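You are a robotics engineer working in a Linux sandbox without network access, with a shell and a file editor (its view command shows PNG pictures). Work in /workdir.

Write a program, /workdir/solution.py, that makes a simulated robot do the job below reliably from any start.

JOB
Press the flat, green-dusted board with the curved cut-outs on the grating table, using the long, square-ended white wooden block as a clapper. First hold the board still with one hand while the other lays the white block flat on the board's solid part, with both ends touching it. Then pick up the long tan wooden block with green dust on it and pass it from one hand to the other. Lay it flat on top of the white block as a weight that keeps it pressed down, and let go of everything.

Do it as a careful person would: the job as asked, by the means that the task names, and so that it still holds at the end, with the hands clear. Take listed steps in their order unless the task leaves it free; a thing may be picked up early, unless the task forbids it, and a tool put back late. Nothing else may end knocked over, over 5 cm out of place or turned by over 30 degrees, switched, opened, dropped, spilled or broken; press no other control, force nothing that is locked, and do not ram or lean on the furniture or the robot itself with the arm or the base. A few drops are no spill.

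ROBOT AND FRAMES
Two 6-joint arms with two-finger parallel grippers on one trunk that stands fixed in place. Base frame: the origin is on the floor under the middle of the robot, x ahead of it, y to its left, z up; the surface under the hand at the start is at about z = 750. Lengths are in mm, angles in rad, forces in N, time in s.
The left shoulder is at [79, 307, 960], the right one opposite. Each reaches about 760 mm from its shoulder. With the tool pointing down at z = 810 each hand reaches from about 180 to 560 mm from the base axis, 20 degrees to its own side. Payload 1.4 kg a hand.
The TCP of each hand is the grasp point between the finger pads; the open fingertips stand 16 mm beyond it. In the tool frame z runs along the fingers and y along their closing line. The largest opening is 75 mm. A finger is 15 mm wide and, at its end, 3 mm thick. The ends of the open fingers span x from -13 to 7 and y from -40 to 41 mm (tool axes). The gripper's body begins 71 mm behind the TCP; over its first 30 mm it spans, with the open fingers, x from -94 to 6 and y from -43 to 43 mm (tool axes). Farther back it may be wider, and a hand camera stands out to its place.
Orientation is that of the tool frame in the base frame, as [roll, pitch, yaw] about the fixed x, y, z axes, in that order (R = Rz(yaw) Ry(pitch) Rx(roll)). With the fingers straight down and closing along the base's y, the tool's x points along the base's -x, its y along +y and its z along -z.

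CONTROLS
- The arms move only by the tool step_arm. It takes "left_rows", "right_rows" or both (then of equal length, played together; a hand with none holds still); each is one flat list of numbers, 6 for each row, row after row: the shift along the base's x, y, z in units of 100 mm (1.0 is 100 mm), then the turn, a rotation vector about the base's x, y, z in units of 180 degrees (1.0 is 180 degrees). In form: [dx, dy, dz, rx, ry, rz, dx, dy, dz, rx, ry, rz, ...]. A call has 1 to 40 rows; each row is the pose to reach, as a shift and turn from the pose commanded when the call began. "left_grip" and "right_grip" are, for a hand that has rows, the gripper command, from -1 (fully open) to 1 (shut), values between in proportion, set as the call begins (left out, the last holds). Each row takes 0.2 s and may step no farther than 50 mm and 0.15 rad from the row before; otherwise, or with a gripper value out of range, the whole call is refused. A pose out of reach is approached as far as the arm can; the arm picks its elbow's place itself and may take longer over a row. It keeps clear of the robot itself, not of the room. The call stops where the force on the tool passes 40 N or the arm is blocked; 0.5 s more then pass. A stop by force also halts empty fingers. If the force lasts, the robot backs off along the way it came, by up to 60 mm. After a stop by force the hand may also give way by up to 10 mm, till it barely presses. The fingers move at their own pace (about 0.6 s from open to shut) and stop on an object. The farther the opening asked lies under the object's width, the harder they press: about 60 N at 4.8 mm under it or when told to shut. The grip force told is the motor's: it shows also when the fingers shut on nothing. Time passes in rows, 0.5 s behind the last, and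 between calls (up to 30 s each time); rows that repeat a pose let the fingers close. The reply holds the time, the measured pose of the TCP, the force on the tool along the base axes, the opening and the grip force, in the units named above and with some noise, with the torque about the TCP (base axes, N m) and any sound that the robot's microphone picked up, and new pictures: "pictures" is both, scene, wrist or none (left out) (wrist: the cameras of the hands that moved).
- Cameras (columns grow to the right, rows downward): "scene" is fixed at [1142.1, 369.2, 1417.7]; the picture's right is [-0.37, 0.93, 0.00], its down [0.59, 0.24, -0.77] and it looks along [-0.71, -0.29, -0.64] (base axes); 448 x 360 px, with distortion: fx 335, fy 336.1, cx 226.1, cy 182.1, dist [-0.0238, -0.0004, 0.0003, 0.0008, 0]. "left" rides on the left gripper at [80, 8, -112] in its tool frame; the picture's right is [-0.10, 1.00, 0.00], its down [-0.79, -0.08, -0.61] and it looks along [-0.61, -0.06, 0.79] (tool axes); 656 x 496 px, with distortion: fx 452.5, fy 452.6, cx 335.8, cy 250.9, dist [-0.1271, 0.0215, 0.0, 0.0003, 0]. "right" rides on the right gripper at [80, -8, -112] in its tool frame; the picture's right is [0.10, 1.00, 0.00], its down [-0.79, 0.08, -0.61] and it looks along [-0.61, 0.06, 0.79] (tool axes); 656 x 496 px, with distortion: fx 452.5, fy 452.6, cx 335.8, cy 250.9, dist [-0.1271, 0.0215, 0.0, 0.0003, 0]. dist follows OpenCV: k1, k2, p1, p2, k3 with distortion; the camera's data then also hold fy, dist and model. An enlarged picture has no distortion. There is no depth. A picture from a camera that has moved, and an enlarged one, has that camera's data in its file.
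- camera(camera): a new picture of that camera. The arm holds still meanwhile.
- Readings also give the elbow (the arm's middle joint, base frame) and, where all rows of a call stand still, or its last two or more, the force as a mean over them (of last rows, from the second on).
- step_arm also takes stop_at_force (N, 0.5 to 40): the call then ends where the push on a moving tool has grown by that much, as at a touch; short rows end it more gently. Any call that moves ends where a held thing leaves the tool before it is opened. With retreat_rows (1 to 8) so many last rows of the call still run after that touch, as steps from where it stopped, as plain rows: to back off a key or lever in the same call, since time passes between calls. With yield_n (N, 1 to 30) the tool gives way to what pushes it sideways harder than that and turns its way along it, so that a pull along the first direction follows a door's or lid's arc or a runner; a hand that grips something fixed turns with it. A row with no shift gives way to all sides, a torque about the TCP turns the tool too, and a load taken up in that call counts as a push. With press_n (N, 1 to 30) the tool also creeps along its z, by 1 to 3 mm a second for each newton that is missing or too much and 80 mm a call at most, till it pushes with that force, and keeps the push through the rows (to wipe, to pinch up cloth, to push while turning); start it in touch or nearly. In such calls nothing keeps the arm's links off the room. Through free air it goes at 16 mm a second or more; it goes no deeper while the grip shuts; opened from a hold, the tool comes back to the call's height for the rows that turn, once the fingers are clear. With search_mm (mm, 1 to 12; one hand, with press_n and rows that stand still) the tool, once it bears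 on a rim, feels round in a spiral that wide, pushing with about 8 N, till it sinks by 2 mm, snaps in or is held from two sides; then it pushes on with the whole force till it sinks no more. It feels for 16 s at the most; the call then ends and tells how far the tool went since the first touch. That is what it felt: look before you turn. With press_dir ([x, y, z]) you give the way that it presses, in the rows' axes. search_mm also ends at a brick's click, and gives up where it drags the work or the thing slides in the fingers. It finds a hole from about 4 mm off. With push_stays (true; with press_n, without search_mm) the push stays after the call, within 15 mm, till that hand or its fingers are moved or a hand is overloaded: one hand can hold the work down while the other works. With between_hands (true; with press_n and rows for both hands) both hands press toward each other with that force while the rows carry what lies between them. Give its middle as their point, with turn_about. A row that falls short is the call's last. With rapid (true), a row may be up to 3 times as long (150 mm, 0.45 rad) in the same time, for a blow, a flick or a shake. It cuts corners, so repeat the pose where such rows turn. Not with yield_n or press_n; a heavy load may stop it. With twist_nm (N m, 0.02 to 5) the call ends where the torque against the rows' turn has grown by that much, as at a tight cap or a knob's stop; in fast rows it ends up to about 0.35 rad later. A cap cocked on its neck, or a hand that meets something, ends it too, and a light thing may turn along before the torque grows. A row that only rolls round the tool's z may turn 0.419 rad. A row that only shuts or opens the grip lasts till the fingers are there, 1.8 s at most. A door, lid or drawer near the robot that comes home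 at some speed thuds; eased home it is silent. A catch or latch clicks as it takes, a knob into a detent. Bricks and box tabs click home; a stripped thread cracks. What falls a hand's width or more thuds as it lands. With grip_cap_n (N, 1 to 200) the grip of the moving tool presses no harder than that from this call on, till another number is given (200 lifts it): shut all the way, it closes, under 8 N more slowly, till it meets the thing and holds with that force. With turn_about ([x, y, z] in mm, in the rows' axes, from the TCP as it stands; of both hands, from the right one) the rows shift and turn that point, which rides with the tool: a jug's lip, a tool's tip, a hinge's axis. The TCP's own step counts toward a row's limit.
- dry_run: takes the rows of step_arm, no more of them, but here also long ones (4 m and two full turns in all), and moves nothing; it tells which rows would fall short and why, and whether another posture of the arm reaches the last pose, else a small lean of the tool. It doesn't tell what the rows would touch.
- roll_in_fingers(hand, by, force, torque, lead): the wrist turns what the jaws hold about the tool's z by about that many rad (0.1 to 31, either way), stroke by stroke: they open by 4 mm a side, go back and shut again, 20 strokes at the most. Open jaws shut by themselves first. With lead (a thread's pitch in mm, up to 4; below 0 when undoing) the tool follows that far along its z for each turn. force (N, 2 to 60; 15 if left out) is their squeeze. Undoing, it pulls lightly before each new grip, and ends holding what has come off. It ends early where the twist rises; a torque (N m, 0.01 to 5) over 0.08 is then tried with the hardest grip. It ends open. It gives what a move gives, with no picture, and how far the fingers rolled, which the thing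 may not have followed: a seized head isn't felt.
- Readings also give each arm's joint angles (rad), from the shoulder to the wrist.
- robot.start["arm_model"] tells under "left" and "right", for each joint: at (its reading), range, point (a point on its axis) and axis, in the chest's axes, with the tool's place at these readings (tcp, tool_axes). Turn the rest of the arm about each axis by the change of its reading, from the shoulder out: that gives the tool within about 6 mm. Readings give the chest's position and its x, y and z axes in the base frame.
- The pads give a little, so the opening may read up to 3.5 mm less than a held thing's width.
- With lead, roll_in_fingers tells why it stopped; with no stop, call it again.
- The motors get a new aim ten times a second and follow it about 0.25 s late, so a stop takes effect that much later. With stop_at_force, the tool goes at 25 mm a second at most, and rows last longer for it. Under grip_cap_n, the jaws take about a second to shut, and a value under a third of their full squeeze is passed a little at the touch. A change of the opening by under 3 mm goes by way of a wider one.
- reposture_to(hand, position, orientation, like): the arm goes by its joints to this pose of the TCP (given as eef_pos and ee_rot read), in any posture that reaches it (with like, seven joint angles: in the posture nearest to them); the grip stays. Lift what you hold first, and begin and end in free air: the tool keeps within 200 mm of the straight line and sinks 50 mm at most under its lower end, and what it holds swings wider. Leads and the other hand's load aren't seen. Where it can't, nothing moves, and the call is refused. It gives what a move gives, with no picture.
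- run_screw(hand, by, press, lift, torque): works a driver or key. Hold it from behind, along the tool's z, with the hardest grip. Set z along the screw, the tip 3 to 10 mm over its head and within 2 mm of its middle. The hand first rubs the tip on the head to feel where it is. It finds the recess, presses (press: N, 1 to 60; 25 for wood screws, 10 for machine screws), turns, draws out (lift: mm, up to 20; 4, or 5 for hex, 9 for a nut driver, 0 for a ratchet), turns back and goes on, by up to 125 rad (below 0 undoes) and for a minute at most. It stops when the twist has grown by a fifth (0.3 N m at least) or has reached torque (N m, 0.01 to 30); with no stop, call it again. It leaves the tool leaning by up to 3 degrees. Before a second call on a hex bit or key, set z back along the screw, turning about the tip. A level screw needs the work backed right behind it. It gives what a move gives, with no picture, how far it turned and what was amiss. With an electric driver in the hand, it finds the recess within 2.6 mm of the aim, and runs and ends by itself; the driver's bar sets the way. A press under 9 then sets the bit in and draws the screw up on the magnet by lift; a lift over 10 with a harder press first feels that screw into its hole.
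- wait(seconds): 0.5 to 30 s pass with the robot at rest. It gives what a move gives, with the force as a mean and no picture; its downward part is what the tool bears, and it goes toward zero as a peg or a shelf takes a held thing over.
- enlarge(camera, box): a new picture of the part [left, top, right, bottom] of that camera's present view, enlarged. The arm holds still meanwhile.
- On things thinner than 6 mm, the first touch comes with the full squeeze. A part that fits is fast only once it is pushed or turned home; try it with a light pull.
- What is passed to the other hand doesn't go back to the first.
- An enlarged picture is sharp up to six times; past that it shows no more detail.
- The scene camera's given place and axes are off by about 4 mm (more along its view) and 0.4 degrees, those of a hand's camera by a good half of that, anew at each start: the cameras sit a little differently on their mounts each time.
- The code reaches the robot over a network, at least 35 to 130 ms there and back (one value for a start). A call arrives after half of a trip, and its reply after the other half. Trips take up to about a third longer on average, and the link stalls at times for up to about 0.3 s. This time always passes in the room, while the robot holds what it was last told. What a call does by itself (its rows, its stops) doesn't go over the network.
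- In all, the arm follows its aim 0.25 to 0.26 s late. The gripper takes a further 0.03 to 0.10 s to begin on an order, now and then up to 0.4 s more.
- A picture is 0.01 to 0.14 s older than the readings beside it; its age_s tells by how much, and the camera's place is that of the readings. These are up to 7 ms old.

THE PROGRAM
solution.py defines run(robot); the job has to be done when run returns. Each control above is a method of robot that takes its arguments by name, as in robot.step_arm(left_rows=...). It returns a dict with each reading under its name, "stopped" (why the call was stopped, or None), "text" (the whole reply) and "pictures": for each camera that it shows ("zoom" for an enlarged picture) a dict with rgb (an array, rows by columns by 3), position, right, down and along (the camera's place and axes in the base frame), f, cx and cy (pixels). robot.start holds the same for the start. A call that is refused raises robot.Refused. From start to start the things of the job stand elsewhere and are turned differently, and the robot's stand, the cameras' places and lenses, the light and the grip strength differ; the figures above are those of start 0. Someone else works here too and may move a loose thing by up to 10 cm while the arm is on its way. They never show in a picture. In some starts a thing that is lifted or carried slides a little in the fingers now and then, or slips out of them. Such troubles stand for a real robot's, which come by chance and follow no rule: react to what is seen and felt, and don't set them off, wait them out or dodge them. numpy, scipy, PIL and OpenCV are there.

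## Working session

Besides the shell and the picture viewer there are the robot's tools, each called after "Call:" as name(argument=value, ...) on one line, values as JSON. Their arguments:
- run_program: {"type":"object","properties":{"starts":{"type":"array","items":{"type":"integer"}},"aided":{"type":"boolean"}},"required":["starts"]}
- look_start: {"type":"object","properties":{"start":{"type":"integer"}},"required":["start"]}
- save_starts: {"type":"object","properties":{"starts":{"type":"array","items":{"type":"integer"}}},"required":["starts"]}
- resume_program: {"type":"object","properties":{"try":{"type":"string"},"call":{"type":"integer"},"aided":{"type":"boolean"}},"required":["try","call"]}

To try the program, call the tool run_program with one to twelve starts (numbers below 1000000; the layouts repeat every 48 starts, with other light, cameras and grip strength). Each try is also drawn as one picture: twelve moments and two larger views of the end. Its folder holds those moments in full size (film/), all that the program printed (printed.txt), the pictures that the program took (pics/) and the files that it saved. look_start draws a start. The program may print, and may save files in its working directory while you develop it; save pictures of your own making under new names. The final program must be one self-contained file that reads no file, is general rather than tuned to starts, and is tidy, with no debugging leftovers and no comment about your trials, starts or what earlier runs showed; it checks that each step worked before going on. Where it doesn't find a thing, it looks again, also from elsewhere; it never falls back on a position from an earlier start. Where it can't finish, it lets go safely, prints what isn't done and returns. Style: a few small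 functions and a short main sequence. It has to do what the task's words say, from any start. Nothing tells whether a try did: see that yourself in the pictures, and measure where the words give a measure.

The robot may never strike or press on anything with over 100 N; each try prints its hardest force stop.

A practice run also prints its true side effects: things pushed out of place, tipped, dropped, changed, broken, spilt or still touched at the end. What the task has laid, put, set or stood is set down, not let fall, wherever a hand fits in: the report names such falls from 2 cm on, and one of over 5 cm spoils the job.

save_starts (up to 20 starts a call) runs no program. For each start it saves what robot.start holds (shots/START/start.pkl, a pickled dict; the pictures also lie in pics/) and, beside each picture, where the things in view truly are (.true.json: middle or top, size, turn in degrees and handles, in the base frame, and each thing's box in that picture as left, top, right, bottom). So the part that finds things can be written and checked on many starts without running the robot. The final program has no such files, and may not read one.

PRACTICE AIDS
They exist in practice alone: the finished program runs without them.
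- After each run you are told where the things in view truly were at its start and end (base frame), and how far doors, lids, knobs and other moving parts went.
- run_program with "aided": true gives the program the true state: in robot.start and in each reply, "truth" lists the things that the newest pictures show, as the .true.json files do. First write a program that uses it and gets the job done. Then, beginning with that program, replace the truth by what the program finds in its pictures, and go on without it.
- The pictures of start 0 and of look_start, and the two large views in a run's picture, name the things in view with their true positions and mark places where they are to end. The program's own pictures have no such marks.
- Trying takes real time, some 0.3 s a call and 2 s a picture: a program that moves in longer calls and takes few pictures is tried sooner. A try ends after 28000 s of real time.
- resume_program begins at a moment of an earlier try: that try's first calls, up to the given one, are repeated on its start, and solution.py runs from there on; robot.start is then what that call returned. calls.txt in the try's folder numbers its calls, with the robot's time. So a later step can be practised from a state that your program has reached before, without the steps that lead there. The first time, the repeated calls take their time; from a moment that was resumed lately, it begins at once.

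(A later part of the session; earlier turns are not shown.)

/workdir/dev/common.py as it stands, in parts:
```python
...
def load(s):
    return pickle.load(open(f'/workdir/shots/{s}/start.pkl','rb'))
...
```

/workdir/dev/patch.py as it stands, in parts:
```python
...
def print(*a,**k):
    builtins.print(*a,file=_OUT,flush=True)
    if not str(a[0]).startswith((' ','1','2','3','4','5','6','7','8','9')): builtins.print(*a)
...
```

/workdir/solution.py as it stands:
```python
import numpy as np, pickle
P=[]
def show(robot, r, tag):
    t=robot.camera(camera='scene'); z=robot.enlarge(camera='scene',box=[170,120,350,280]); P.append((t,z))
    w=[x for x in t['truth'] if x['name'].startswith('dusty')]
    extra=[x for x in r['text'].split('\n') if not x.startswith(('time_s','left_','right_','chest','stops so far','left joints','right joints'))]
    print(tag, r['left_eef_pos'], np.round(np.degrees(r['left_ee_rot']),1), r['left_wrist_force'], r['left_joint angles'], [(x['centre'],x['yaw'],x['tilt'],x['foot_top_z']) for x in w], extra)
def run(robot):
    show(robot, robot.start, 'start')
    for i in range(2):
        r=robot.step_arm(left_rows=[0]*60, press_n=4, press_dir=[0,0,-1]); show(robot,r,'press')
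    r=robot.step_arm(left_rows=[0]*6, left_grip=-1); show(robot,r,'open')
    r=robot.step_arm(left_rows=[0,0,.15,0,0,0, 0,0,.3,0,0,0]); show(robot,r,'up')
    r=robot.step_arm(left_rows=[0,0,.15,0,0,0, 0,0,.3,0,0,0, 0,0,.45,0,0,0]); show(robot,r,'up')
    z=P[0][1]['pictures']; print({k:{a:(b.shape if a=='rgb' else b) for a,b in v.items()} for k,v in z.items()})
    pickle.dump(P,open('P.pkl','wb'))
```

```bash
cd /workdir/dev; ls; cat core.py
```

```text
a.png
aided1.py
b.png
build.py
common.py
core.py
core_draft.py
core_old.py
ev.py
g2.py
g3.py
grid.py
kin.py
lib_explore.py
o1.txt
o2.txt
patch.py
scenes0.png
scenes1.png
scenes2.png
scenes3.png
sh2.py
sh3.py
sheet.py
stats.py
t2.py
t3.py
t4.py
t5.py
t_mask.py
t_scene.py
top.png
tr.sh
truths.txt
vis.py
vision.py
vision0.py
vision_a.py
"""Lay the white block on the held board, then pass the dusty block between the hands and stack it on top.

Poses are 4x4 matrices in the base frame (mm). A block's x axis runs along it, its z axis up.
A hand's z axis runs from the TCP back along the fingers, its x axis away from its camera.
"""
import cv2
import numpy as np
from numpy.linalg import inv, norm
from scipy.spatial.transform import Rotation

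TABLE = 750.0
CARRY_HEIGHT = 885.0


class Trouble(Exception):
    """A step did not work."""


def frame(x=0.0, y=0.0, z=0.0, heading=0.0, pitch=0.0, roll=0.0):
    pose = np.eye(4)
    pose[:3, :3] = Rotation.from_euler("ZYX", [heading, pitch, roll], degrees=True).as_matrix()
    pose[:3, 3] = x, y, z
    return pose


def parts(pose):
    """x, y, z, heading, pitch and roll of a pose."""
    return np.r_[pose[:3, 3], Rotation.from_matrix(pose[:3, :3]).as_euler("ZYX", degrees=True)]


def raised(pose, by):
    return frame(z=by) @ pose


def apart(one, other):
    """How far apart two poses of a thing are, seen from above, 100 mm to either side of its middle."""
    return max(norm((one - other)[:2] @ (x, 0, 0, 1)) for x in (-100, 100))


def aligned(pose, heading):
    """The same block, described from the end that makes it point nearest to this heading."""
    return pose if np.cos(np.radians(parts(pose)[3] - heading)) > 0 else pose @ frame(heading=180)

#VISION

# ---------------------------------------------------------------- moving

BODY = [(x, y, z) for x in (-6, 94) for y in (-60, 60) for z in (68, 100)]
FINGER = np.array([(-7, 0, -16), (13, 4, -16), (-12, 0, 65), (-12, 23, 65), (90, 0, 71), (90, 23, 71)])


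class Hand:
    def __init__(self, robot, side, readings):
        self.robot, self.side, self.readings = robot, side, readings
        self.sign = 1 if side == "left" else -1
        self.tilt = np.eye(3)
        self.load, self.grasp, self.has_held = None, None, set()

    def read(self, name):
        return self.readings[f"{self.side}_{name}"]

    @property
    def pose(self):
        pose = frame(*self.read("eef_pos"))
        pose[:3, :3] = self.tilt @ Rotation.from_euler("xyz", self.read("ee_rot")).as_matrix() @ np.diag([-1, 1, -1])
        return pose

    def outward(self, pose):
        """Heading from the arm's foot to a pose."""
        return np.degrees(np.arctan2(pose[1, 3] - 300 * self.sign, pose[0, 3] - 60))

    def rows(self, goals, stride, swing):
        here, rows = self.pose, []
        last = parts(here)
        for goal in map(parts, goals):
            way = goal - last
            count = int(max(norm(way[:3]) / stride, norm(way[3:]) / swing)) + 1
            for share in np.arange(1, count + 1) / count:
                pose = frame(*(last + share * way))
                turn = Rotation.from_matrix(pose[:3, :3] @ here[:3, :3].T).as_rotvec()
                rows.append(np.r_[(pose - here)[:3, 3] / 100, self.tilt.T @ turn / np.pi])
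            last = goal
        return np.array(rows)

    def step(self, rows, **options):
        reply = self.robot.step_arm(**{f"{self.side}_rows": np.ravel(rows).tolist()}, **options)
        self.readings.update(reply)
        if self.load and not self.gripping():
            raise Trouble(f"the {self.load.name} is not in the {self.side} hand")
        return reply["stopped"]

    def reaches(self, *goals):
        rows = self.rows(goals, 150, 30)
        return "every row is in reach" in self.robot.dry_run(**{f"{self.side}_rows": rows.ravel().tolist()})["text"]

    def move(self, *goals, stride=35):
        rows = self.rows(goals, stride, 7)
        stopped = self.step(rows[:40])
        if stopped:
            raise Trouble(f"the {self.side} hand was stopped: {stopped}")
        if len(rows) > 40:
            self.move(goals[-1], stride=stride)

    def settle(self, goal):
        """Go gently to a pose near by, and take out what the soft joints leave over."""
        for _ in range(4):
            self.step(self.rows([goal], 10, 4)[:40], stop_at_force=14)
            off = parts(inv(goal) @ self.pose)
            if norm(off[:3]) < 3 and norm(off[3:]) < 1.5:
                return
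        if norm(off[:3]) > 10:
            raise Trouble(f"the {self.side} hand does not get to its place")

    def bear_down(self, force, **options):
        """Creep down until the fingertips or their load rest on something."""
        for _ in range(10):
            height = self.pose[2, 3]
            self.step(np.zeros((10, 6)), press_n=force, press_dir=[0, 0, -1], **options)
            if height - self.pose[2, 3] < 2.5:
                return
        raise Trouble(f"the {self.side} hand meets nothing below it")

    def fingers(self, command):
        self.step(np.zeros(6), **{f"{self.side}_grip": command})

    def release(self):
        self.load = None
        self.fingers(-1)

    def gripping(self):
        return 38 < self.read("grip_width") < 57 and self.read("gripper_force") > 10

    def look(self):
        """A picture from this hand; the grating in it shows how the hand is truly turned."""
        picture = dict(self.robot.camera(camera=self.side)["pictures"][self.side])
        pose, half = self.pose, self.read("grip_width") / 2
        pose[:3, :3] = self.tilt.T @ pose[:3, :3]
        picture["hidden"] = [silhouette(picture, pose, BODY)]
        picture["hidden"] += [silhouette(picture, pose, (FINGER + (0, half, 0)) * (1, s, 1)) for s in (1, -1)]
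        if self.load:
            picture["hidden"].append(silhouette(picture, pose @ self.grasp, self.load.corners * 1.05))
        tilt = grating_tilt(picture)
        if tilt is not None:
            self.tilt = tilt
        for axis in ("right", "down", "along"):
            picture[axis] = self.tilt @ picture[axis]
        picture["position"] = pose[:3, 3] + self.tilt @ (picture["position"] - pose[:3, 3])
        return picture

    def take(self, block, pose):
        """Shut the fingers on a block, which they centre and square up."""
        along, _, up, _, pitch, _ = parts(inv(self.pose) @ pose)
        self.load, self.grasp, block.last_seen = block, frame(along, 0, up, pitch=pitch), None
        self.fingers(1)
        self.has_held.add(block)
        self.check_load()

    def check_load(self):
        """Look how the held block sits in the fingers now."""
        picture = self.look()
        along, _, up, _, pitch, _ = parts(self.grasp)
        guess = self.pose @ frame(along, 0, up, pitch=pitch)
        seen = find(dict(picture, hidden=picture["hidden"][:1]), self.load, guess, (35, 5, 25, 2, 25, 2), 0.2)
        if seen is not None:
            self.grasp = inv(self.pose) @ seen
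        print('      grasp', parts(inv(self.grasp)).round(1))

    def carry(self, place, stride=25):
        self.move(place @ inv(self.grasp), stride=stride)

    def lift(self):
        x, y, _, heading, *_ = parts(self.pose @ self.grasp)
        self.carry(frame(x, y, CARRY_HEIGHT + 10, heading), stride=20)

    def park(self):
        """Let go, draw back along the fingers, then go up and aside."""
        self.load = None
        if 3 < self.read("grip_width") < 72:
            self.release()
        back = self.pose @ frame(z=np.clip(950 - self.pose[2, 3], 0, 70))
        self.move(back, raised(back, max(900 - back[2, 3], 0)), stride=20)
        self.move(frame(320, 380 * self.sign, 990))


# ---------------------------------------------------------------- the job

STRIP = frame(-70, 123, (BOARD.height + WHITE.height) / 2, -6)
ON_TOP = frame(z=(WHITE.height + DUSTY.height) / 2)
HOLD_SPOT = frame(-205, -100)
HANDOVER = frame(370, -90, CARRY_HEIGHT, 90)
ONLOOKER = frame(-125, 0, -20)
GRIPS = [("left", 30, 45), ("left", 22, 45), ("right", 28, 57), ("right", 21, 60), ("right", 8, 64), ("right", 0, 66),
         ("left", 40, 45), ("left", 10, 45), ("right", 0, 66, 8), ("right", 0, 66, -8)]


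def grip_on(lean, offset, roll=0):
    """The hand's pose on a block: behind the middle and leaning back, which leaves room for the other hand."""
    return frame(-offset, 0, 4 + abs(roll) / 2, pitch=-lean, roll=roll)


def overhang(lean):
    """How far a leaning gripper stands out ahead of its TCP."""
    return 94 * np.cos(np.radians(lean)) - 48 * np.sin(np.radians(lean))


def overview(pose):
    """A hand pose from which the camera sees a place and its surroundings."""
    x, y, z, heading, *_ = parts(pose)
    return frame(x, y, z + 150, heading, -15)


def lookouts(hands):
    for hand in hands:
        for y, heading in ((380, 0), (140, -10)):
            hand.move(frame(290, y * hand.sign, 1000, heading * hand.sign))
            yield hand.look()
        hand.park()


def locate(left, right, thing):
    """Where a thing was last seen; if it is lost, the scene camera and the hands' cameras search in turn."""
    if thing.last_seen is None:
        if thing.misses % 2:
            pictures = lookouts(hand for hand in (left, right) if not hand.load)
        else:
            pictures = [left.robot.camera(camera="scene")["pictures"]["scene"]]
        score, pose = max((fit(picture, thing, *thing.area) for picture in pictures), key=lambda found: found[0])
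        thing.note(pose if score > 0.15 else None)
    return thing.last_seen


def confirm(hand, thing, expected, within=25):
    """A thing's pose as the hand's camera shows it now, which has to be near the expected one."""
    thing.note(find(hand.look(), thing, expected, thing.leeway, 0.28))
    if apart(thing.last_seen, expected) > within:
        raise Trouble(f"the {thing.name} is not where it was expected")
    return thing.last_seen


def plan_grip(hands, block, pose):
    """A hand that reaches the block, the block's pose from the end to hold it by, and the grip on it."""
    for side, *style in GRIPS:
        for hand in (hand for hand in hands if hand.side == side):
            near_end, grip = aligned(pose, hand.outward(pose)), grip_on(*style)
            for end in (near_end, near_end @ frame(heading=180)):
                if hand.reaches(raised(end @ grip, 60), raised(end @ grip, -10)):
                    print(block.name, hand.side, parts(end @ grip).round())
                    return hand, end, grip
    block.note(None, "is out of reach")


def pick(hand, pose, grip, block):
    """Come down on the block, looking again at each stage in case it is moved, and lift it."""
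    hand.release()
    hand.move(overview(pose @ grip))
    pose = confirm(hand, block, pose, within=40)
    hand.move(raised(pose @ grip, 65))
    for height in (48, 0):
        pose = confirm(hand, block, pose)
        hand.settle(raised(pose @ grip, height))
    hand.take(block, confirm(hand, block, pose))
    hand.lift()


def pass_over(right, left):
    """The right hand holds its block out across the robot, and the left takes it from the other end."""
    block = right.load
    left.release()
    for _ in range(2):
        right.carry(HANDOVER)
        right.check_load()
    along, _, _, _, pitch, _ = parts(inv(right.grasp))
    lean = np.clip(66 + pitch, 38, 43)
    grip = grip_on(lean, np.clip(overhang(-pitch) + overhang(lean) + 10 + along, 45, 90))
    pose = aligned(right.pose @ right.grasp, -90)
    for back, up in ((60, 45), (35, 20)):
        left.move(pose @ frame(-back, 0, up) @ grip)
        pose = find(left.look(), block, pose, (35, 25, 20, 8, 12, 3), 0.28)
        if pose is None or not right.gripping():
            raise Trouble(f"the left hand does not see the {block.name} in the right hand")
    left.settle(pose @ grip)
    left.take(block, pose)
    right.park()


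def fetch(left, right, block, hands):
    """Get a block into the left hand, the one that reaches the board's solid side."""
    if not (left.load or right.load):
        pick(*plan_grip([left] if block in left.has_held else hands, block, locate(left, right, block)), block)
    if right.load:
        pass_over(right, left)
    left.check_load()


def hold_board(hand, board):
    """Press the shut fingertips on the board's near corner, and keep them there."""
    def touch():
        spot = board @ HOLD_SPOT
        return frame(*spot[:2, 3], TABLE + BOARD.height, hand.outward(spot), -25) @ frame(z=16)

    hand.fingers(1)
    hand.move(overview(touch()))
    board = confirm(hand, BOARD, board, within=30)
    hand.move(raised(touch(), 45))
    confirm(hand, BOARD, board)
    hand.settle(raised(touch(), 18))
    hand.bear_down(10, push_stays=True)
    if not -8 < hand.pose[2, 3] - touch()[2, 3] < 22:
        raise Trouble("the fingertips did not come to rest on the board")
    confirm(hand, BOARD, board)


def set_down(hand, place):
    """Lower the held block until it rests, let go, and rise to where the camera sees it."""
    for height in (45, 14):
        hand.carry(raised(place, height), stride=20)
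        hand.check_load()
    hand.settle(place @ frame(-6, 0, 10) @ inv(hand.grasp))
    hand.bear_down(4)
    hand.load.last_seen = place
    hand.release()
    hand.move(raised(hand.pose, 80), stride=15)
    hand.move(overview(place @ ONLOOKER))


def check_laid(hand, block, place):
    along, across, up, turn, *_ = parts(inv(place) @ confirm(hand, block, place, within=60))
    print(block.name, 'off', np.round([along, across, up, turn], 1))
    if abs(along) > 22 or abs(across) > 11 or abs(up) > 20 or abs(turn) > 6:
        raise Trouble(f"the {block.name} does not lie in its place")


def lay_clapper(left, right):
    """lay the white block on the board while the board is held"""
    board = locate(left, right, BOARD)
    if not left.load:
        left.move(overview(board @ STRIP @ ONLOOKER))
        board = confirm(left, BOARD, board, within=40)
        left.park()
    fetch(left, right, WHITE, (left, right))
    left.carry(board @ STRIP @ frame(-30, 60, 100))
    hold_board(right, board)
    set_down(left, board @ STRIP)
    check_laid(left, WHITE, confirm(left, BOARD, board, within=40) @ STRIP)


def lay_weight(left, right):
    """pass the dusty block between the hands and lay it on the white block"""
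    fetch(left, right, DUSTY, (right,))
    white = aligned(locate(left, right, WHITE), 0)
    left.carry(white @ ON_TOP @ frame(-50, -120, 70, pitch=10))
    confirm(left, WHITE, white, within=15)
    set_down(left, white @ ON_TOP)
    check_laid(left, DUSTY, white @ ON_TOP)


def make_room(left, right):
    """Park the empty hands, and lift what a hand still holds."""
    for hand in sorted((right, left), key=Hand.gripping):
        if hand.load and hand.gripping():
            hand.lift()
        else:
            hand.park()


def let_go(left, right):
    """set down what is still held and draw both hands clear"""
    for hand in (hand for hand in (left, right) if hand.load):
        hand.bear_down(4)
        hand.park()


def persist(step, left, right):
    """Run a step from a clear start, again and again until its checks pass; tells whether they did."""
    for _ in range(10):
        try:
            make_room(left, right)
            step(left, right)
            return True
        except (Trouble, left.robot.Refused) as trouble:
            print(f"Trouble: {trouble}.")
    return False


def run(robot):
    readings = dict(robot.start)
    left, right = Hand(robot, "left", readings), Hand(robot, "right", readings)
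    to_do = [lay_clapper, lay_weight]
    while to_do and persist(to_do[0], left, right):
        to_do.pop(0)
    if not persist(let_go, left, right):
        to_do.append(let_go)
    for step in to_do:
        print(f"Not done: {step.__doc__}.")
```

```bash
cd /workdir/dev; cat vision.py; echo ------; cat patch.py; echo ------; cat build.py
```

```text
# ---------------------------------------------------------------- seeing

def ramp(value, zero, one):
    return np.clip((value - zero) / (one - zero), 0, 1)


def tints(rgb, blur):
    """Warmth (red over blue), greenness and brightness of the blurred picture."""
    red, green, blue = cv2.split(np.log(cv2.GaussianBlur(rgb.astype(np.float32), (0, 0), blur) + 6))
    return red - blue, 2 * green - red - blue, np.exp((red + green + blue) / 3)


def colour_masks(rgb, scale):
    """How well each pixel fits each kind of surface; scale is in pixels per mm."""
    warm, green, light = tints(rgb, 0.7)
    mean_warm, mean_green, _ = tints(rgb, max(2 * scale, 0.7))
    lit = 0.5 * ramp(light, 30, 60) + 0.5 * ramp(light, 60, 130)
    white = lit * ramp(green, 0.18, 0.09) * ramp(warm, 0.4, 0.22) * ramp(warm, -0.25, -0.13)
    bar = np.ones((2 * int(3 * scale) + 1,) * 2, np.uint8)
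    return {
        "wood": ramp(warm, 0.08, 0.3) * ramp(light, 12, 24),
        "white": cv2.morphologyEx(white, cv2.MORPH_OPEN, bar),
        "dusty": lit * ramp(mean_green, 0.04, 0.12) * ramp(mean_warm, -0.24, -0.08) * ramp(mean_warm, 0.6, 0.3),
        "green": ramp(light, 40, 80) * ramp(green, 0.1, 0.2) * ramp(warm, 0.15, -0.05),
    }


class Thing:
    """An upright prism, kept as points round each face with the edge's direction and the face's normal."""

    def __init__(self, name, outline, height, top_colour, side_colours, area, leeway):
        self.name, self.height, self.area, self.leeway = name, height, area, leeway
        self.last_seen, self.misses = None, 0
        top = np.c_[outline, np.full(len(outline), height / 2)]
        low = top - [0, 0, height]
        faces = [(top, top_colour)]
        faces += [(np.array([top[i - 1], low[i - 1], low[i], top[i]]), c) for i, c in enumerate(side_colours)]
        self.corners, self.rims = np.r_[top, low], {}
        spacing = norm(top - np.roll(top, 1, 0), axis=1).sum() / 160
        for face, colour in faces:
            normal = np.cross(face, np.roll(face, -1, 0)).sum(0)
            for a, b in zip(face, np.roll(face, -1, 0)):
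                count = int(norm(b - a) / spacing) + 1
                self.rims.setdefault(colour, []).extend(
                    (a + (b - a) * (i + 0.5) / count, (b - a) / norm(b - a), normal) for i in range(count))
        self.rims = {colour: np.array(rim, np.float32) for colour, rim in self.rims.items()}

    def note(self, pose, fault="is not to be seen"):
        """Keep where the thing is seen; None means that it has to be searched for."""
        self.last_seen = pose
        if pose is None:
            self.misses += 1
            raise Trouble(f"the {self.name} {fault}")


def rectangle(length, width):
    return np.array([(1, 1), (-1, 1), (-1, -1), (1, -1)]) * (length / 2, width / 2)


BOARD_OUTLINE = [(-286, -122), (-135, -145), (-172, -90), (-190, -50), (-176, 45), (-152, 110), (-77, 42), (-38, -48),
                 (-37, -95), (-46, -172), (62, -170), (8, -122), (-16, -70), (-19, -10), (-8, 40), (15, 78), (55, 97),
                 (110, 88), (160, 52), (194, 8), (206, -25), (242, 10), (268, 55), (286, 112), (-262, 168)]
BOARD = Thing("board", BOARD_OUTLINE, 22, "green", ["wood"] * 25,
              (frame(620, 80, TABLE + 11), (220, 220, 0, 30, 0, 0)), (110, 110, 10, 20, 0, 0))
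WHITE = Thing("white block", rectangle(235, 50), 48, "white", ["wood", "white"] * 2,
              (frame(450, -170, TABLE + 24), (250, 480, 0, 100, 0, 0)), (110, 110, 30, 40, 0, 0))
DUSTY = Thing("dusty block", rectangle(228, 50), 45, "dusty", ["wood"] * 4,
              (frame(450, -170, TABLE + 22.5), (250, 480, 0, 100, 0, 0)), (110, 110, 30, 40, 0, 0))


def camera_axes(picture):
    return np.array([picture["right"], picture["down"], picture["along"]])


def pixels(picture, points):
    """Columns and rows of points given in the camera's axes, with x, y and z along the second last index."""
    depth = np.where(points[..., 2, :] > 15, points[..., 2, :], np.nan)
    x, y = points[..., 0, :] / depth, points[..., 1, :] / depth
    k1, k2 = map(float, picture.get("dist", (0, 0))[:2])
    square = x * x + y * y
    bend = 1 + square * (k1 + k2 * square)
    return picture["f"] * bend * x + picture["cx"], picture.get("fy", picture["f"]) * bend * y + picture["cy"]


def contrast(picture, mask, rim, turns, centres, reach):
    """For many poses: the mask reach mm inside each rim point less the mask as far outside (NaN where out of
    sight), and the rim's length in the picture there."""
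    axes = camera_axes(picture)
    turns, centres = (axes @ turns).astype(np.float32), ((centres - picture["position"]) @ axes.T).astype(np.float32)
    facing = -np.einsum("nij,ni->nj", turns, centres) @ rim[:, 2].T > (rim[:, 0] * rim[:, 2]).sum(1)
    points = turns @ rim[:, 0].T + centres[..., None]
    u, v = pixels(picture, points)
    u_on, v_on = pixels(picture, points + turns @ rim[:, 1].T)
    length = np.hypot(u_on - u, v_on - v) + 1e-6
    gain = np.maximum(reach * picture["f"] / points[:, 2], 1.5).astype(np.float32) / length
    du, dv = (v_on - v) * gain, (u - u_on) * gain
    inside, outside = (cv2.remap(mask, np.nan_to_num(u + s * du, nan=-9), np.nan_to_num(v + s * dv, nan=-9),
                                 cv2.INTER_LINEAR, borderValue=np.nan) for s in (1, -1))
    return np.where(facing, inside - outside, np.nan), length ** POWER


def silhouette(picture, pose, corners):
    """The outline, in the picture, of the convex body with these corners."""
    points = np.asarray(corners) @ pose[:3, :3].T + pose[:3, 3] - picture["position"]
    outline = np.column_stack(pixels(picture, camera_axes(picture) @ points.T))
    return cv2.convexHull(np.nan_to_num(outline).clip(-5000, 5000).astype(np.int32))


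def clear_view(picture):
    """1 where the picture shows the room, NaN where the gripper or its load is in the way."""
    clear = np.ones(picture["rgb"].shape[:2], np.float32)
    for outline in picture.get("hidden", ()):
        cv2.fillConvexPoly(clear, outline, np.nan)
    return clear


def fit(picture, thing, guess, spread):
    """The best score, and its pose, within spread of the guess (in mm and degrees, as in frame)."""
    random, spread = np.random.default_rng(0), np.array(spread, float)
    scale = picture["f"] / norm(guess[:3, 3] - picture["position"])
    masks, clear = colour_masks(picture["rgb"], scale), clear_view(picture)
    grain = np.array([1, 0.6, 0.6, 0.5, 0.4, 0.4])
    tries = random.uniform(-1, 1, (int(np.clip(np.prod(1 + spread / grain / 5), 2000, 40000)), 6))
    for blur in (12, 10, 8, 6, 5, 4, 3, 3, 2, 2, 1.5, 1.2, 1, 0.8, 0.8):
        soft = {colour: cv2.GaussianBlur(masks[colour], (0, 0), max(0.4 * blur * scale, 0.6)) * clear for colour in thing.rims}
        scores = []
        for shifts in np.array_split(tries * spread, len(tries) // 4000 + 1):
            turns = guess[:3, :3] @ Rotation.from_euler("ZYX", shifts[:, 3:], degrees=True).as_matrix()
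            centres = guess[:3, 3] + shifts[:, :3] @ guess[:3, :3].T
            steps, lengths = np.concatenate([contrast(picture, soft[colour], rim[::int(blur / 3) + 1], turns, centres, blur)
                                             for colour, rim in thing.rims.items()], axis=2)
            scores.append(np.nansum((steps - COST) * lengths, 1) / steps.shape[1] / scale ** POWER)
        tries = tries[np.argsort(0.001 * (tries ** 2).sum(1) - np.concatenate(scores))][:2000]
        distinct = np.unique(np.round(tries * spread / (grain * blur ** 2 / 3)), axis=0, return_index=True)[1]
        best = tries[np.sort(distinct)[:int(20 * blur) + 20]]
        a, b, c = best[(random.random((3, 800)) ** 2 * len(best)).astype(int)]
        jitter = np.minimum(grain * blur / (spread + 1e-6), 0.3) * random.normal(size=a.shape) * random.random((800, 1))
        tries = np.r_[best, np.clip(a + 0.5 * (b - c) * random.integers(0, 2, (800, 1)) + jitter, -1, 1)]
    pose = guess @ frame(*best[0] * spread)
    steps, lengths = np.concatenate([contrast(picture, soft[colour], rim, pose[None, :3, :3], pose[None, :3, 3], 3)
                                     for colour, rim in thing.rims.items()], axis=2)
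    return np.nansum(steps * lengths) / max(lengths[np.isfinite(steps)].sum(), 80 * scale ** POWER), pose


def find(picture, thing, guess, spread, least):
    score, pose = fit(picture, thing, guess, spread)
    return pose if score > least else None


def rays(picture, points):
    lens = np.array([[picture["f"], 0, picture["cx"]], [0, picture["fy"], picture["cy"]], [0, 0, 1]])
    flat = cv2.undistortPoints(points.astype(float).reshape(-1, 1, 2), lens, np.array(picture["dist"]))[:, 0]
    directions = np.c_[flat, np.ones(len(flat))] @ camera_axes(picture)
    return directions / norm(directions, axis=1, keepdims=True)


def grating_tilt(picture):
    """The small turn that makes the grating's bars run along x and y; None if too few of them are seen."""
    grey = (16 * np.sqrt(cv2.cvtColor(picture["rgb"], cv2.COLOR_RGB2GRAY).astype(float))).astype(np.uint8)
    lines = cv2.createLineSegmentDetector().detect(grey)[0].reshape(-1, 2, 2)
    length = norm(lines[:, 0] - lines[:, 1], axis=1)
    u, v = lines.mean(1).astype(int).T
    clear = cv2.blur(np.isnan(clear_view(picture)).astype(np.float32), (17, 17))[v, u] < 0.01
    first, last = rays(picture, lines[:, 0]), rays(picture, lines[:, 1])
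    keep = clear & (length > 12) & (first[:, 2] < -0.15)
    planes, middles, length = np.cross(first, last)[keep], (first + last)[keep] / 2, length[keep]
    planes /= norm(planes, axis=1, keepdims=True)
    turn, each = np.eye(3), np.arange(len(planes))
    for tolerance in np.radians([6, 5, 4, 3, 3, 2, 2, 1.5, 1, 1, 0.7, 0.7, 0.5, 0.5]):
        normals, lever = planes @ turn.T, np.sqrt(1 - (middles @ turn.T)[:, :2] ** 2)
        axis = np.argmin(abs(normals[:, :2] / lever), axis=1)
        miss = (normals[:, :2] / lever)[each, axis]
        slope = np.cross(normals, np.eye(3)[axis]) / lever[each, axis, None]
        weighted = slope.T * np.minimum(length, 40) / (1 + (miss / tolerance) ** 2) ** 2
        turn = Rotation.from_rotvec(-np.linalg.solve(weighted @ slope + np.eye(3), weighted @ miss)).as_matrix() @ turn
    quality = np.linalg.eigvalsh(weighted @ slope)[0]
    print('      tilt', np.degrees(Rotation.from_matrix(turn).as_rotvec()).round(1), round(quality))
    return turn if quality > 40 else None

POWER=1
COST=0
------


# ---- development only
import pickle, sys, time, traceback
LOG=[]; TRUTH={}
import builtins
_OUT=open('trace.txt','w')
def print(*a,**k):
    builtins.print(*a,file=_OUT,flush=True)
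    if not str(a[0]).startswith((' ','1','2','3','4','5','6','7','8','9')): builtins.print(*a)
KEY={'white block':'white wooden block','dusty block':'dusty wooden block','board':'routed offcut'}
def _stack():
    return '/'.join(f.name for f in traceback.extract_stack() if f.filename==traceback.extract_stack()[-1].filename and f.name not in ('_stack','run','_run','call','find','fit','persist','lay_clapper','lay_weight','fetch','<genexpr>','step','<lambda>'))
def _f(v): return '['+' '.join('%.1f'%x for x in v)+']'
class Spy:
    def __init__(s,r): s._r=r; s.start=r.start; s.Refused=r.Refused; s.n=0
    def __getattr__(s,name):
        def call(**k):
            r=getattr(s._r,name)(**k); s.n+=1
            for t in r.get('truth') or []: TRUTH[t['name']]=dict(t,at=r.get('time_s'))
            if name=='dry_run':
                if 'every row' not in r['text']: print('      dry',r['text'][:160].replace('\n',' '))
                return r
            h='left' if 'left_rows' in k or k.get('camera')=='left' else 'right'
            if name=='step_arm':
                extra=[x for x in r['text'].split('\n') if not x.startswith(('time_s','left_','right_','chest','stops so far','left joints','right joints'))]
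                print('%3d %5.1f %s %s p%s F%s w%.1f %.0f'%(s.n,r['time_s'],_stack(),h[0].upper(),_f(r[h+'_eef_pos']),_f(r[h+'_wrist_force']),r[h+'_grip_width'],r[h+'_gripper_force']),extra or '')
            if r.get('pictures'): LOG.append(dict(kind='pic',n=s.n,tag=_stack(),reply=r))
            return r
        return call
_fit=fit
def fit(picture,thing,guess,spread):
    t0=time.process_time(); score,got=_fit(picture,thing,guess,spread); t0=time.process_time()-t0
    t=TRUTH.get(KEY[thing.name]); g=parts(got)
    print('      fit',_stack().split('/')[-2:][0],thing.name,'%.2f'%score,_f(g),('err %s tilt %s'%(_f(np.r_[g[:3]-t['centre'],(g[3]-t['yaw']+90)%180-90]),t['tilt'])) if t else '')
    LOG.append(dict(kind='find',tag=_stack(),thing=thing.name,guess=guess,spread=spread,got=got,score=score,truth=t,picture=picture))
    return score,got
_run=run
def run(robot):
    for t in robot.start.get('truth') or []: TRUTH[t['name']]=dict(t,at=0)
    try: _run(Spy(robot))
    except Exception: traceback.print_exc(file=sys.stdout)
    finally: pickle.dump(LOG,open('log.pkl','wb'))
------
import sys
mode=sys.argv[1]; vis=sys.argv[2] if len(sys.argv)>2 else 'vision.py'
s=open('/workdir/dev/core.py').read().replace('#VISION\n','\n'+open('/workdir/dev/'+vis).read()+'\n')
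if mode!='final': s+=open('/workdir/dev/patch.py').read()+'USE_TRUTH=%s\n'%(mode=='truth')
open('/workdir/solution.py','w').write(s); compile(s,'s','exec')
```

```bash
cd /workdir/dev; cat t_scene.py; echo -----; cat ev.py; echo -----; cat sh3.py; echo ----; cat t5.py; echo ----; cat common.py; cat tr.sh; ls ../runs | tail -30; ls ../runs/017_start36; ls ../shots | head -3; ls ../shots/0 ../shots/0/pics
```

```text
import os; os.environ['OMP_NUM_THREADS']=os.environ['OPENBLAS_NUM_THREADS']='1'
from ev import *
from common import load,truth
from multiprocessing import Pool
cv2.setNumThreads(1)
def one(s):
    st=load(s); t=truth(s); c=st['pictures']['scene']; out=[]
    for th,n in ((WHITE,'white wooden block'),(DUSTY,'dusty wooden block')):
        pose,sc,seen=fit(c,th,*th.area)[:3]; p=parts(pose)
        e=p[:3]-t[n]['centre']; y=(p[3]-t[n]['yaw']+90)%180-90; bad=np.hypot(*e[:2])>32 or abs(y)>8
        c2=dict(c,rgb=c['rgb'].copy()); u,v=pixels(c,camera_axes(c)@((th.corners*[1.05,1.3,1.3])@pose[:3,:3].T+pose[:3,3]-c['position']).T)
        cv2.fillConvexPoly(c2['rgb'],cv2.convexHull(np.c_[u,v].round().astype(np.int32)),(20,20,20))
        p2,s2=fit(c2,th,*th.area)[:2]; out.append((sc,s2,bad,parts(p2)[:2].round()))
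    return out
R=Pool(2).map(one,range(48))
for k in (0,1):
    sc=np.array([r[k][0] for r in R]); s2=np.array([r[k][1] for r in R])
    print('bad',[(s,round(float(r[k][0]),2)) for s,r in enumerate(R) if r[k][2]],'true',np.sort(sc)[[0,1,2,5,24]].round(2),'false',np.sort(s2)[[24,42,45,46,47]].round(2))
    print([(int(s),round(float(sc[s]),2),round(float(s2[s]),2),R[s][k][3].tolist()) for s in np.argsort(sc-s2)[:5]])
-----
import pickle,sys,glob,time,cv2,numpy as np
src=open('/workdir/dev/core.py').read().replace('#VISION\n',open('/workdir/dev/vision.py').read())
exec(src)
from sheet import sheet
TH={t.name:t for t in (WHITE,DUSTY,BOARD)}
def draw(c,thing,pose,im=None,col=(255,0,255)):
    im=c['rgb'].copy() if im is None else im
    rim=np.concatenate(list(thing.rims.values())); P=rim[:,0]@pose[:3,:3].T+pose[:3,3]
    vis=((c['position']-P)*(rim[:,2]@pose[:3,:3].T)).sum(1)>0
    u,v=pixels(c,camera_axes(c)@(P-c['position']).T)
    for a,b in zip(u[vis],v[vis]):
        if np.isfinite(a) and abs(a)<5000 and abs(b)<5000: cv2.circle(im,(int(round(a)),int(round(b))),2 if im.shape[1]>500 else 0,col,-1)
    return im
def entries(pat):
    for r in sorted(glob.glob('/workdir/runs/'+pat)):
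        try: L=pickle.load(open(r+'/log.pkl','rb'))
        except Exception: continue
        n=0
        for e in L:
            if e['kind']=='pic': n=e['n']; rep=e['reply']
            else: e['n']=n; e['run']=r.split('/')[-1].replace('_start','s'); e['reply']=rep; yield e
def f(v): return '['+' '.join('%5.1f'%x for x in v)+']'
if __name__=='__main__':
    ims=[]
    for e in entries(sys.argv[1]):
        if not eval(sys.argv[2],dict(t=e['tag'],n=e['n'],th=e['thing'],r=e['run'])): continue
        th=TH[e['thing']]; t0=time.time(); seen=0; sc,pose=fit(e['picture'],th,e['guess'],e['spread']); t=e['truth']; p=parts(pose)
        print(e['run'],e['n'],e['tag'].replace('fetch/','')[:22].ljust(22),th.name[:5],'err',f(np.r_[p[:3]-t['centre'],(p[3]-t['yaw']+90)%180-90]),'pitch/roll',f(p[4:]),'tilt',t['tilt'],'%.2f %d %.1fs'%(sc,seen,time.time()-t0))
        ims.append(('%s %d %.2f'%(e['run'],e['n'],sc),draw(e['picture'],th,pose)))
    sheet(ims[:30],6,300)
-----
from ev import *
ims=[]
for e in entries(sys.argv[1]):
    if eval(sys.argv[2],dict(t=e['tag'],n=e['n'],th=e['thing'],r=e['run'])):
        ims.append(('%s %d %s %.2f'%(e['run'],e['n'],e['tag'][:12],e['score']),draw(e['picture'],TH[e['thing']],e['got'])))
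print(len(ims)); sheet(ims[:30],int(sys.argv[3]) if len(sys.argv)>3 else 4,int(sys.argv[4]) if len(sys.argv)>4 else 420)
----
from ev import *
import ev
V=eval(sys.argv[3])
for e in entries(sys.argv[1]):
    if not eval(sys.argv[2],dict(t=e['tag'],n=e['n'],r=e['run'],th=e['thing'])): continue
    t=e['truth']; out=[]
    for v in V:
        ev.POWER,ev.COST=v; sc,p=fit(e['picture'],TH[e['thing']],e['guess'],e['spread']); p=parts(p)
        out.append('%.2f %3.0f %3.0f %3.0f %4.1f %5.1f'%(sc,*(p[:3]-t['centre']),(p[3]-t['yaw']+90)%180-90,p[4]))
    print(e['run'],str(e['n']).rjust(3),e['tag'][:9].ljust(9),e['thing'][0],'T%2d'%t['tilt'],' | '.join(out),flush=True)
----
import pickle, json, numpy as np, cv2
def load(s):
    return pickle.load(open(f'/workdir/shots/{s}/start.pkl','rb'))
def truth(s):
    d={}
    for c in ('scene','left','right'):
        for t in json.load(open(f'/workdir/shots/{s}/pics/000_{c}.true.json'))['things']:
            d.setdefault(t['name'],t)
    return d
def project(cam,P):
    P=np.asarray(P,float); d=P-cam['position']
    z=d@cam['along']; x=d@cam['right']/z; y=d@cam['down']/z
    k=cam.get('dist',None)
    if k is not None:
        r2=x*x+y*y; g=1+k[0]*r2+k[1]*r2*r2+k[4]*r2**3
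        x,y=x*g+2*k[2]*x*y+k[3]*(r2+2*x*x), y*g+k[2]*(r2+2*y*y)+2*k[3]*x*y
    return np.stack([cam['f']*x+cam['cx'],cam.get('fy',cam['f'])*y+cam['cy']],-1)
def topview(cam,z,x0,x1,y0,y1,res=1.0):
    xs=np.arange(x1,x0,-res); ys=np.arange(y1,y0,-res)
    X,Y=np.meshgrid(xs,ys,indexing='ij')
    uv=project(cam,np.stack([X,Y,np.full_like(X,z)],-1)).astype(np.float32)
    return cv2.remap(cam['rgb'],uv[...,0],uv[...,1],cv2.INTER_CUBIC)
#!/bin/bash
# tr.sh RUN from to : compact trace
awk '/^      (tilt|score|grasp|fit)/{printf " |%s",$0;next}{printf "\n%s",$0}' /workdir/runs/$1/trace.txt | sed -e 's/  */ /g' -e 's/\.0\([] ,]\)/\1/g' -e 's/check_load/chk/g' -e 's/ block//' | awk -v a=${2:-0} -v b=${3:-999} '{if($1+0>0)n=$1+0} n>=a&&n<=b' | cut -c1-${4:-260}
005_start26
005_start3
005_start44
006_start0
007_start0
008_start3
009_start1
009_start19
009_start4
010_start13
010_start4
010_start5
010_start7
011_start5
012_start7
013_start7
014_start13
014_start18
014_start4
014_start5
015_start13
016_start13
016_start16
016_start22
016_start24
016_start31
016_start34
016_start36
016_start40
017_start36
P.pkl
calls.txt
film
film.png
pics
printed.txt
solution.py
0
1
10
../shots/0:
pics
start.pkl

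../shots/0/pics:
000_left.json
000_left.png
000_left.true.json
000_right.json
000_right.png
000_right.true.json
000_scene.json
000_scene.png
000_scene.true.json
```

```bash
cd /workdir/dev; cat sheet.py; python3 -c "
import pickle
P=pickle.load(open('../runs/017_start36/P.pkl','rb'))
print(type(P),len(P))
for p in P:
    print(type(p), p.keys() if hasattr(p,'keys') else None)
    for k,v in (p.get('pictures') or {}).items(): print(k,{a:(b.shape if a=='rgb' else b) for a,b in v.items()})
"; cat ../runs/017_start36/solution.py | tail -30; ls ../runs/017_start36/pics; cat ../shots/0/pics/000_scene.true.json | head -c 2500
```

```text
import pickle,cv2,numpy as np,sys
def sheet(ims,cols=4,w=440,out='/workdir/dev/a.png'):
    h=int(w*496/656); T=[]
    for t,im in ims:
        a=cv2.resize(im,(w,h),interpolation=cv2.INTER_AREA); cv2.putText(a,t,(4,h-8),0,0.5,(255,255,0),1); T.append(a)
    while len(T)%cols: T.append(T[0]*0)
    cv2.imwrite(out,np.vstack([np.hstack(T[i:i+cols]) for i in range(0,len(T),cols)])[:,:,::-1])
if __name__=='__main__':
    L=pickle.load(open(f'/workdir/runs/{sys.argv[1]}/log.pkl','rb'))
    ims=[(f'{i} {t} {c}',p['rgb']) for i,(t,r) in enumerate(L) if i for c,p in r.get('pictures',{}).items()]
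    sel=eval(sys.argv[2]) if len(sys.argv)>2 else range(len(ims))
    print(len(ims)); sheet([ims[i] for i in sel])
<class 'list'> 6
<class 'tuple'> None
import numpy as np, pickle
P=[]
def show(robot, r, tag):
    t=robot.camera(camera='scene'); z=robot.enlarge(camera='scene',box=[170,120,350,280]); P.append((t,z))
    w=[x for x in t['truth'] if x['name'].startswith('dusty')]
    extra=[x for x in r['text'].split('\n') if not x.startswith(('time_s','left_','right_','chest','stops so far','left joints','right joints'))]
    print(tag, r['left_eef_pos'], np.round(np.degrees(r['left_ee_rot']),1), r['left_wrist_force'], r['left_joint angles'], [(x['centre'],x['yaw'],x['tilt'],x['foot_top_z']) for x in w], extra)
def run(robot):
    show(robot, robot.start, 'start')
    for i in range(2):
        r=robot.step_arm(left_rows=[0]*60, press_n=4, press_dir=[0,0,-1]); show(robot,r,'press')
    r=robot.step_arm(left_rows=[0]*6, left_grip=-1); show(robot,r,'open')
    r=robot.step_arm(left_rows=[0,0,.15,0,0,0, 0,0,.3,0,0,0]); show(robot,r,'up')
    r=robot.step_arm(left_rows=[0,0,.15,0,0,0, 0,0,.3,0,0,0, 0,0,.45,0,0,0]); show(robot,r,'up')
    z=P[0][1]['pictures']; print({k:{a:(b.shape if a=='rgb' else b) for a,b in v.items()} for k,v in z.items()})
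    pickle.dump(P,open('P.pkl','wb'))
146_scene.json
146_scene.png
147_zoom.json
147_zoom.png
149_scene.json
149_scene.png
150_zoom.json
150_zoom.png
152_scene.json
152_scene.png
153_zoom.json
153_zoom.png
155_scene.json
155_scene.png
156_zoom.json
156_zoom.png
158_scene.json
158_scene.png
159_zoom.json
159_zoom.png
161_scene.json
161_scene.png
162_zoom.json
162_zoom.png
{"time_s": 0.0, "things": [{"name": "routed offcut", "centre": [534.0, 76.0, 761.0], "size": [573.0, 344.0, 22.0], "yaw": 180.0, "tilt": 0, "foot_top_z": [750.0, 772.0], "box": [145, 144, 294, 316]}, {"name": "white wooden block", "centre": [298.0, -207.0, 774.0], "size": [235.0, 50.0, 48.0], "yaw": 169.0, "tilt": 0, "foot_top_z": [750.0, 798.0], "box": [134, 119, 191, 166]}, {"name": "dusty wooden block", "centre": [363.0, -382.0, 772.0], "size": [228.0, 50.0, 45.0], "yaw": 37.0, "tilt": 0, "foot_top_z": [750.0, 795.0], "box": [103, 119, 122, 166]}, {"name": "thin wooden sliver", "centre": [426.0, -49.0, 764.0], "size": [82.0, 259.0, 28.0], "yaw": 180.0, "tilt": 0, "foot_top_z": [750.0, 778.0], "box": [147, 165, 232, 186]}, {"name": "wood file", "centre": [434.0, -630.0, 765.0], "size": [245.0, 30.0, 30.0], "yaw": -81.0, "tilt": 4, "foot_top_z": [748.0, 781.0], "box": [15, 137, 76, 148]}, {"name": "white foam scrap", "centre": [513.0, -560.0, 764.0], "size": [65.0, 65.0, 28.0], "yaw": -168.0, "tilt": 0, "foot_top_z": [750.0, 778.0], "box": [28, 146, 57, 166]}]}Traceback (most recent call last):
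  File "<string>", line 7, in <module>
    for k,v in (p.get('pictures') or {}).items(): print(k,{a:(b.shape if a=='rgb' else b) for a,b in v.items()})
                ^^^^^
AttributeError: 'tuple' object has no attribute 'get'
```

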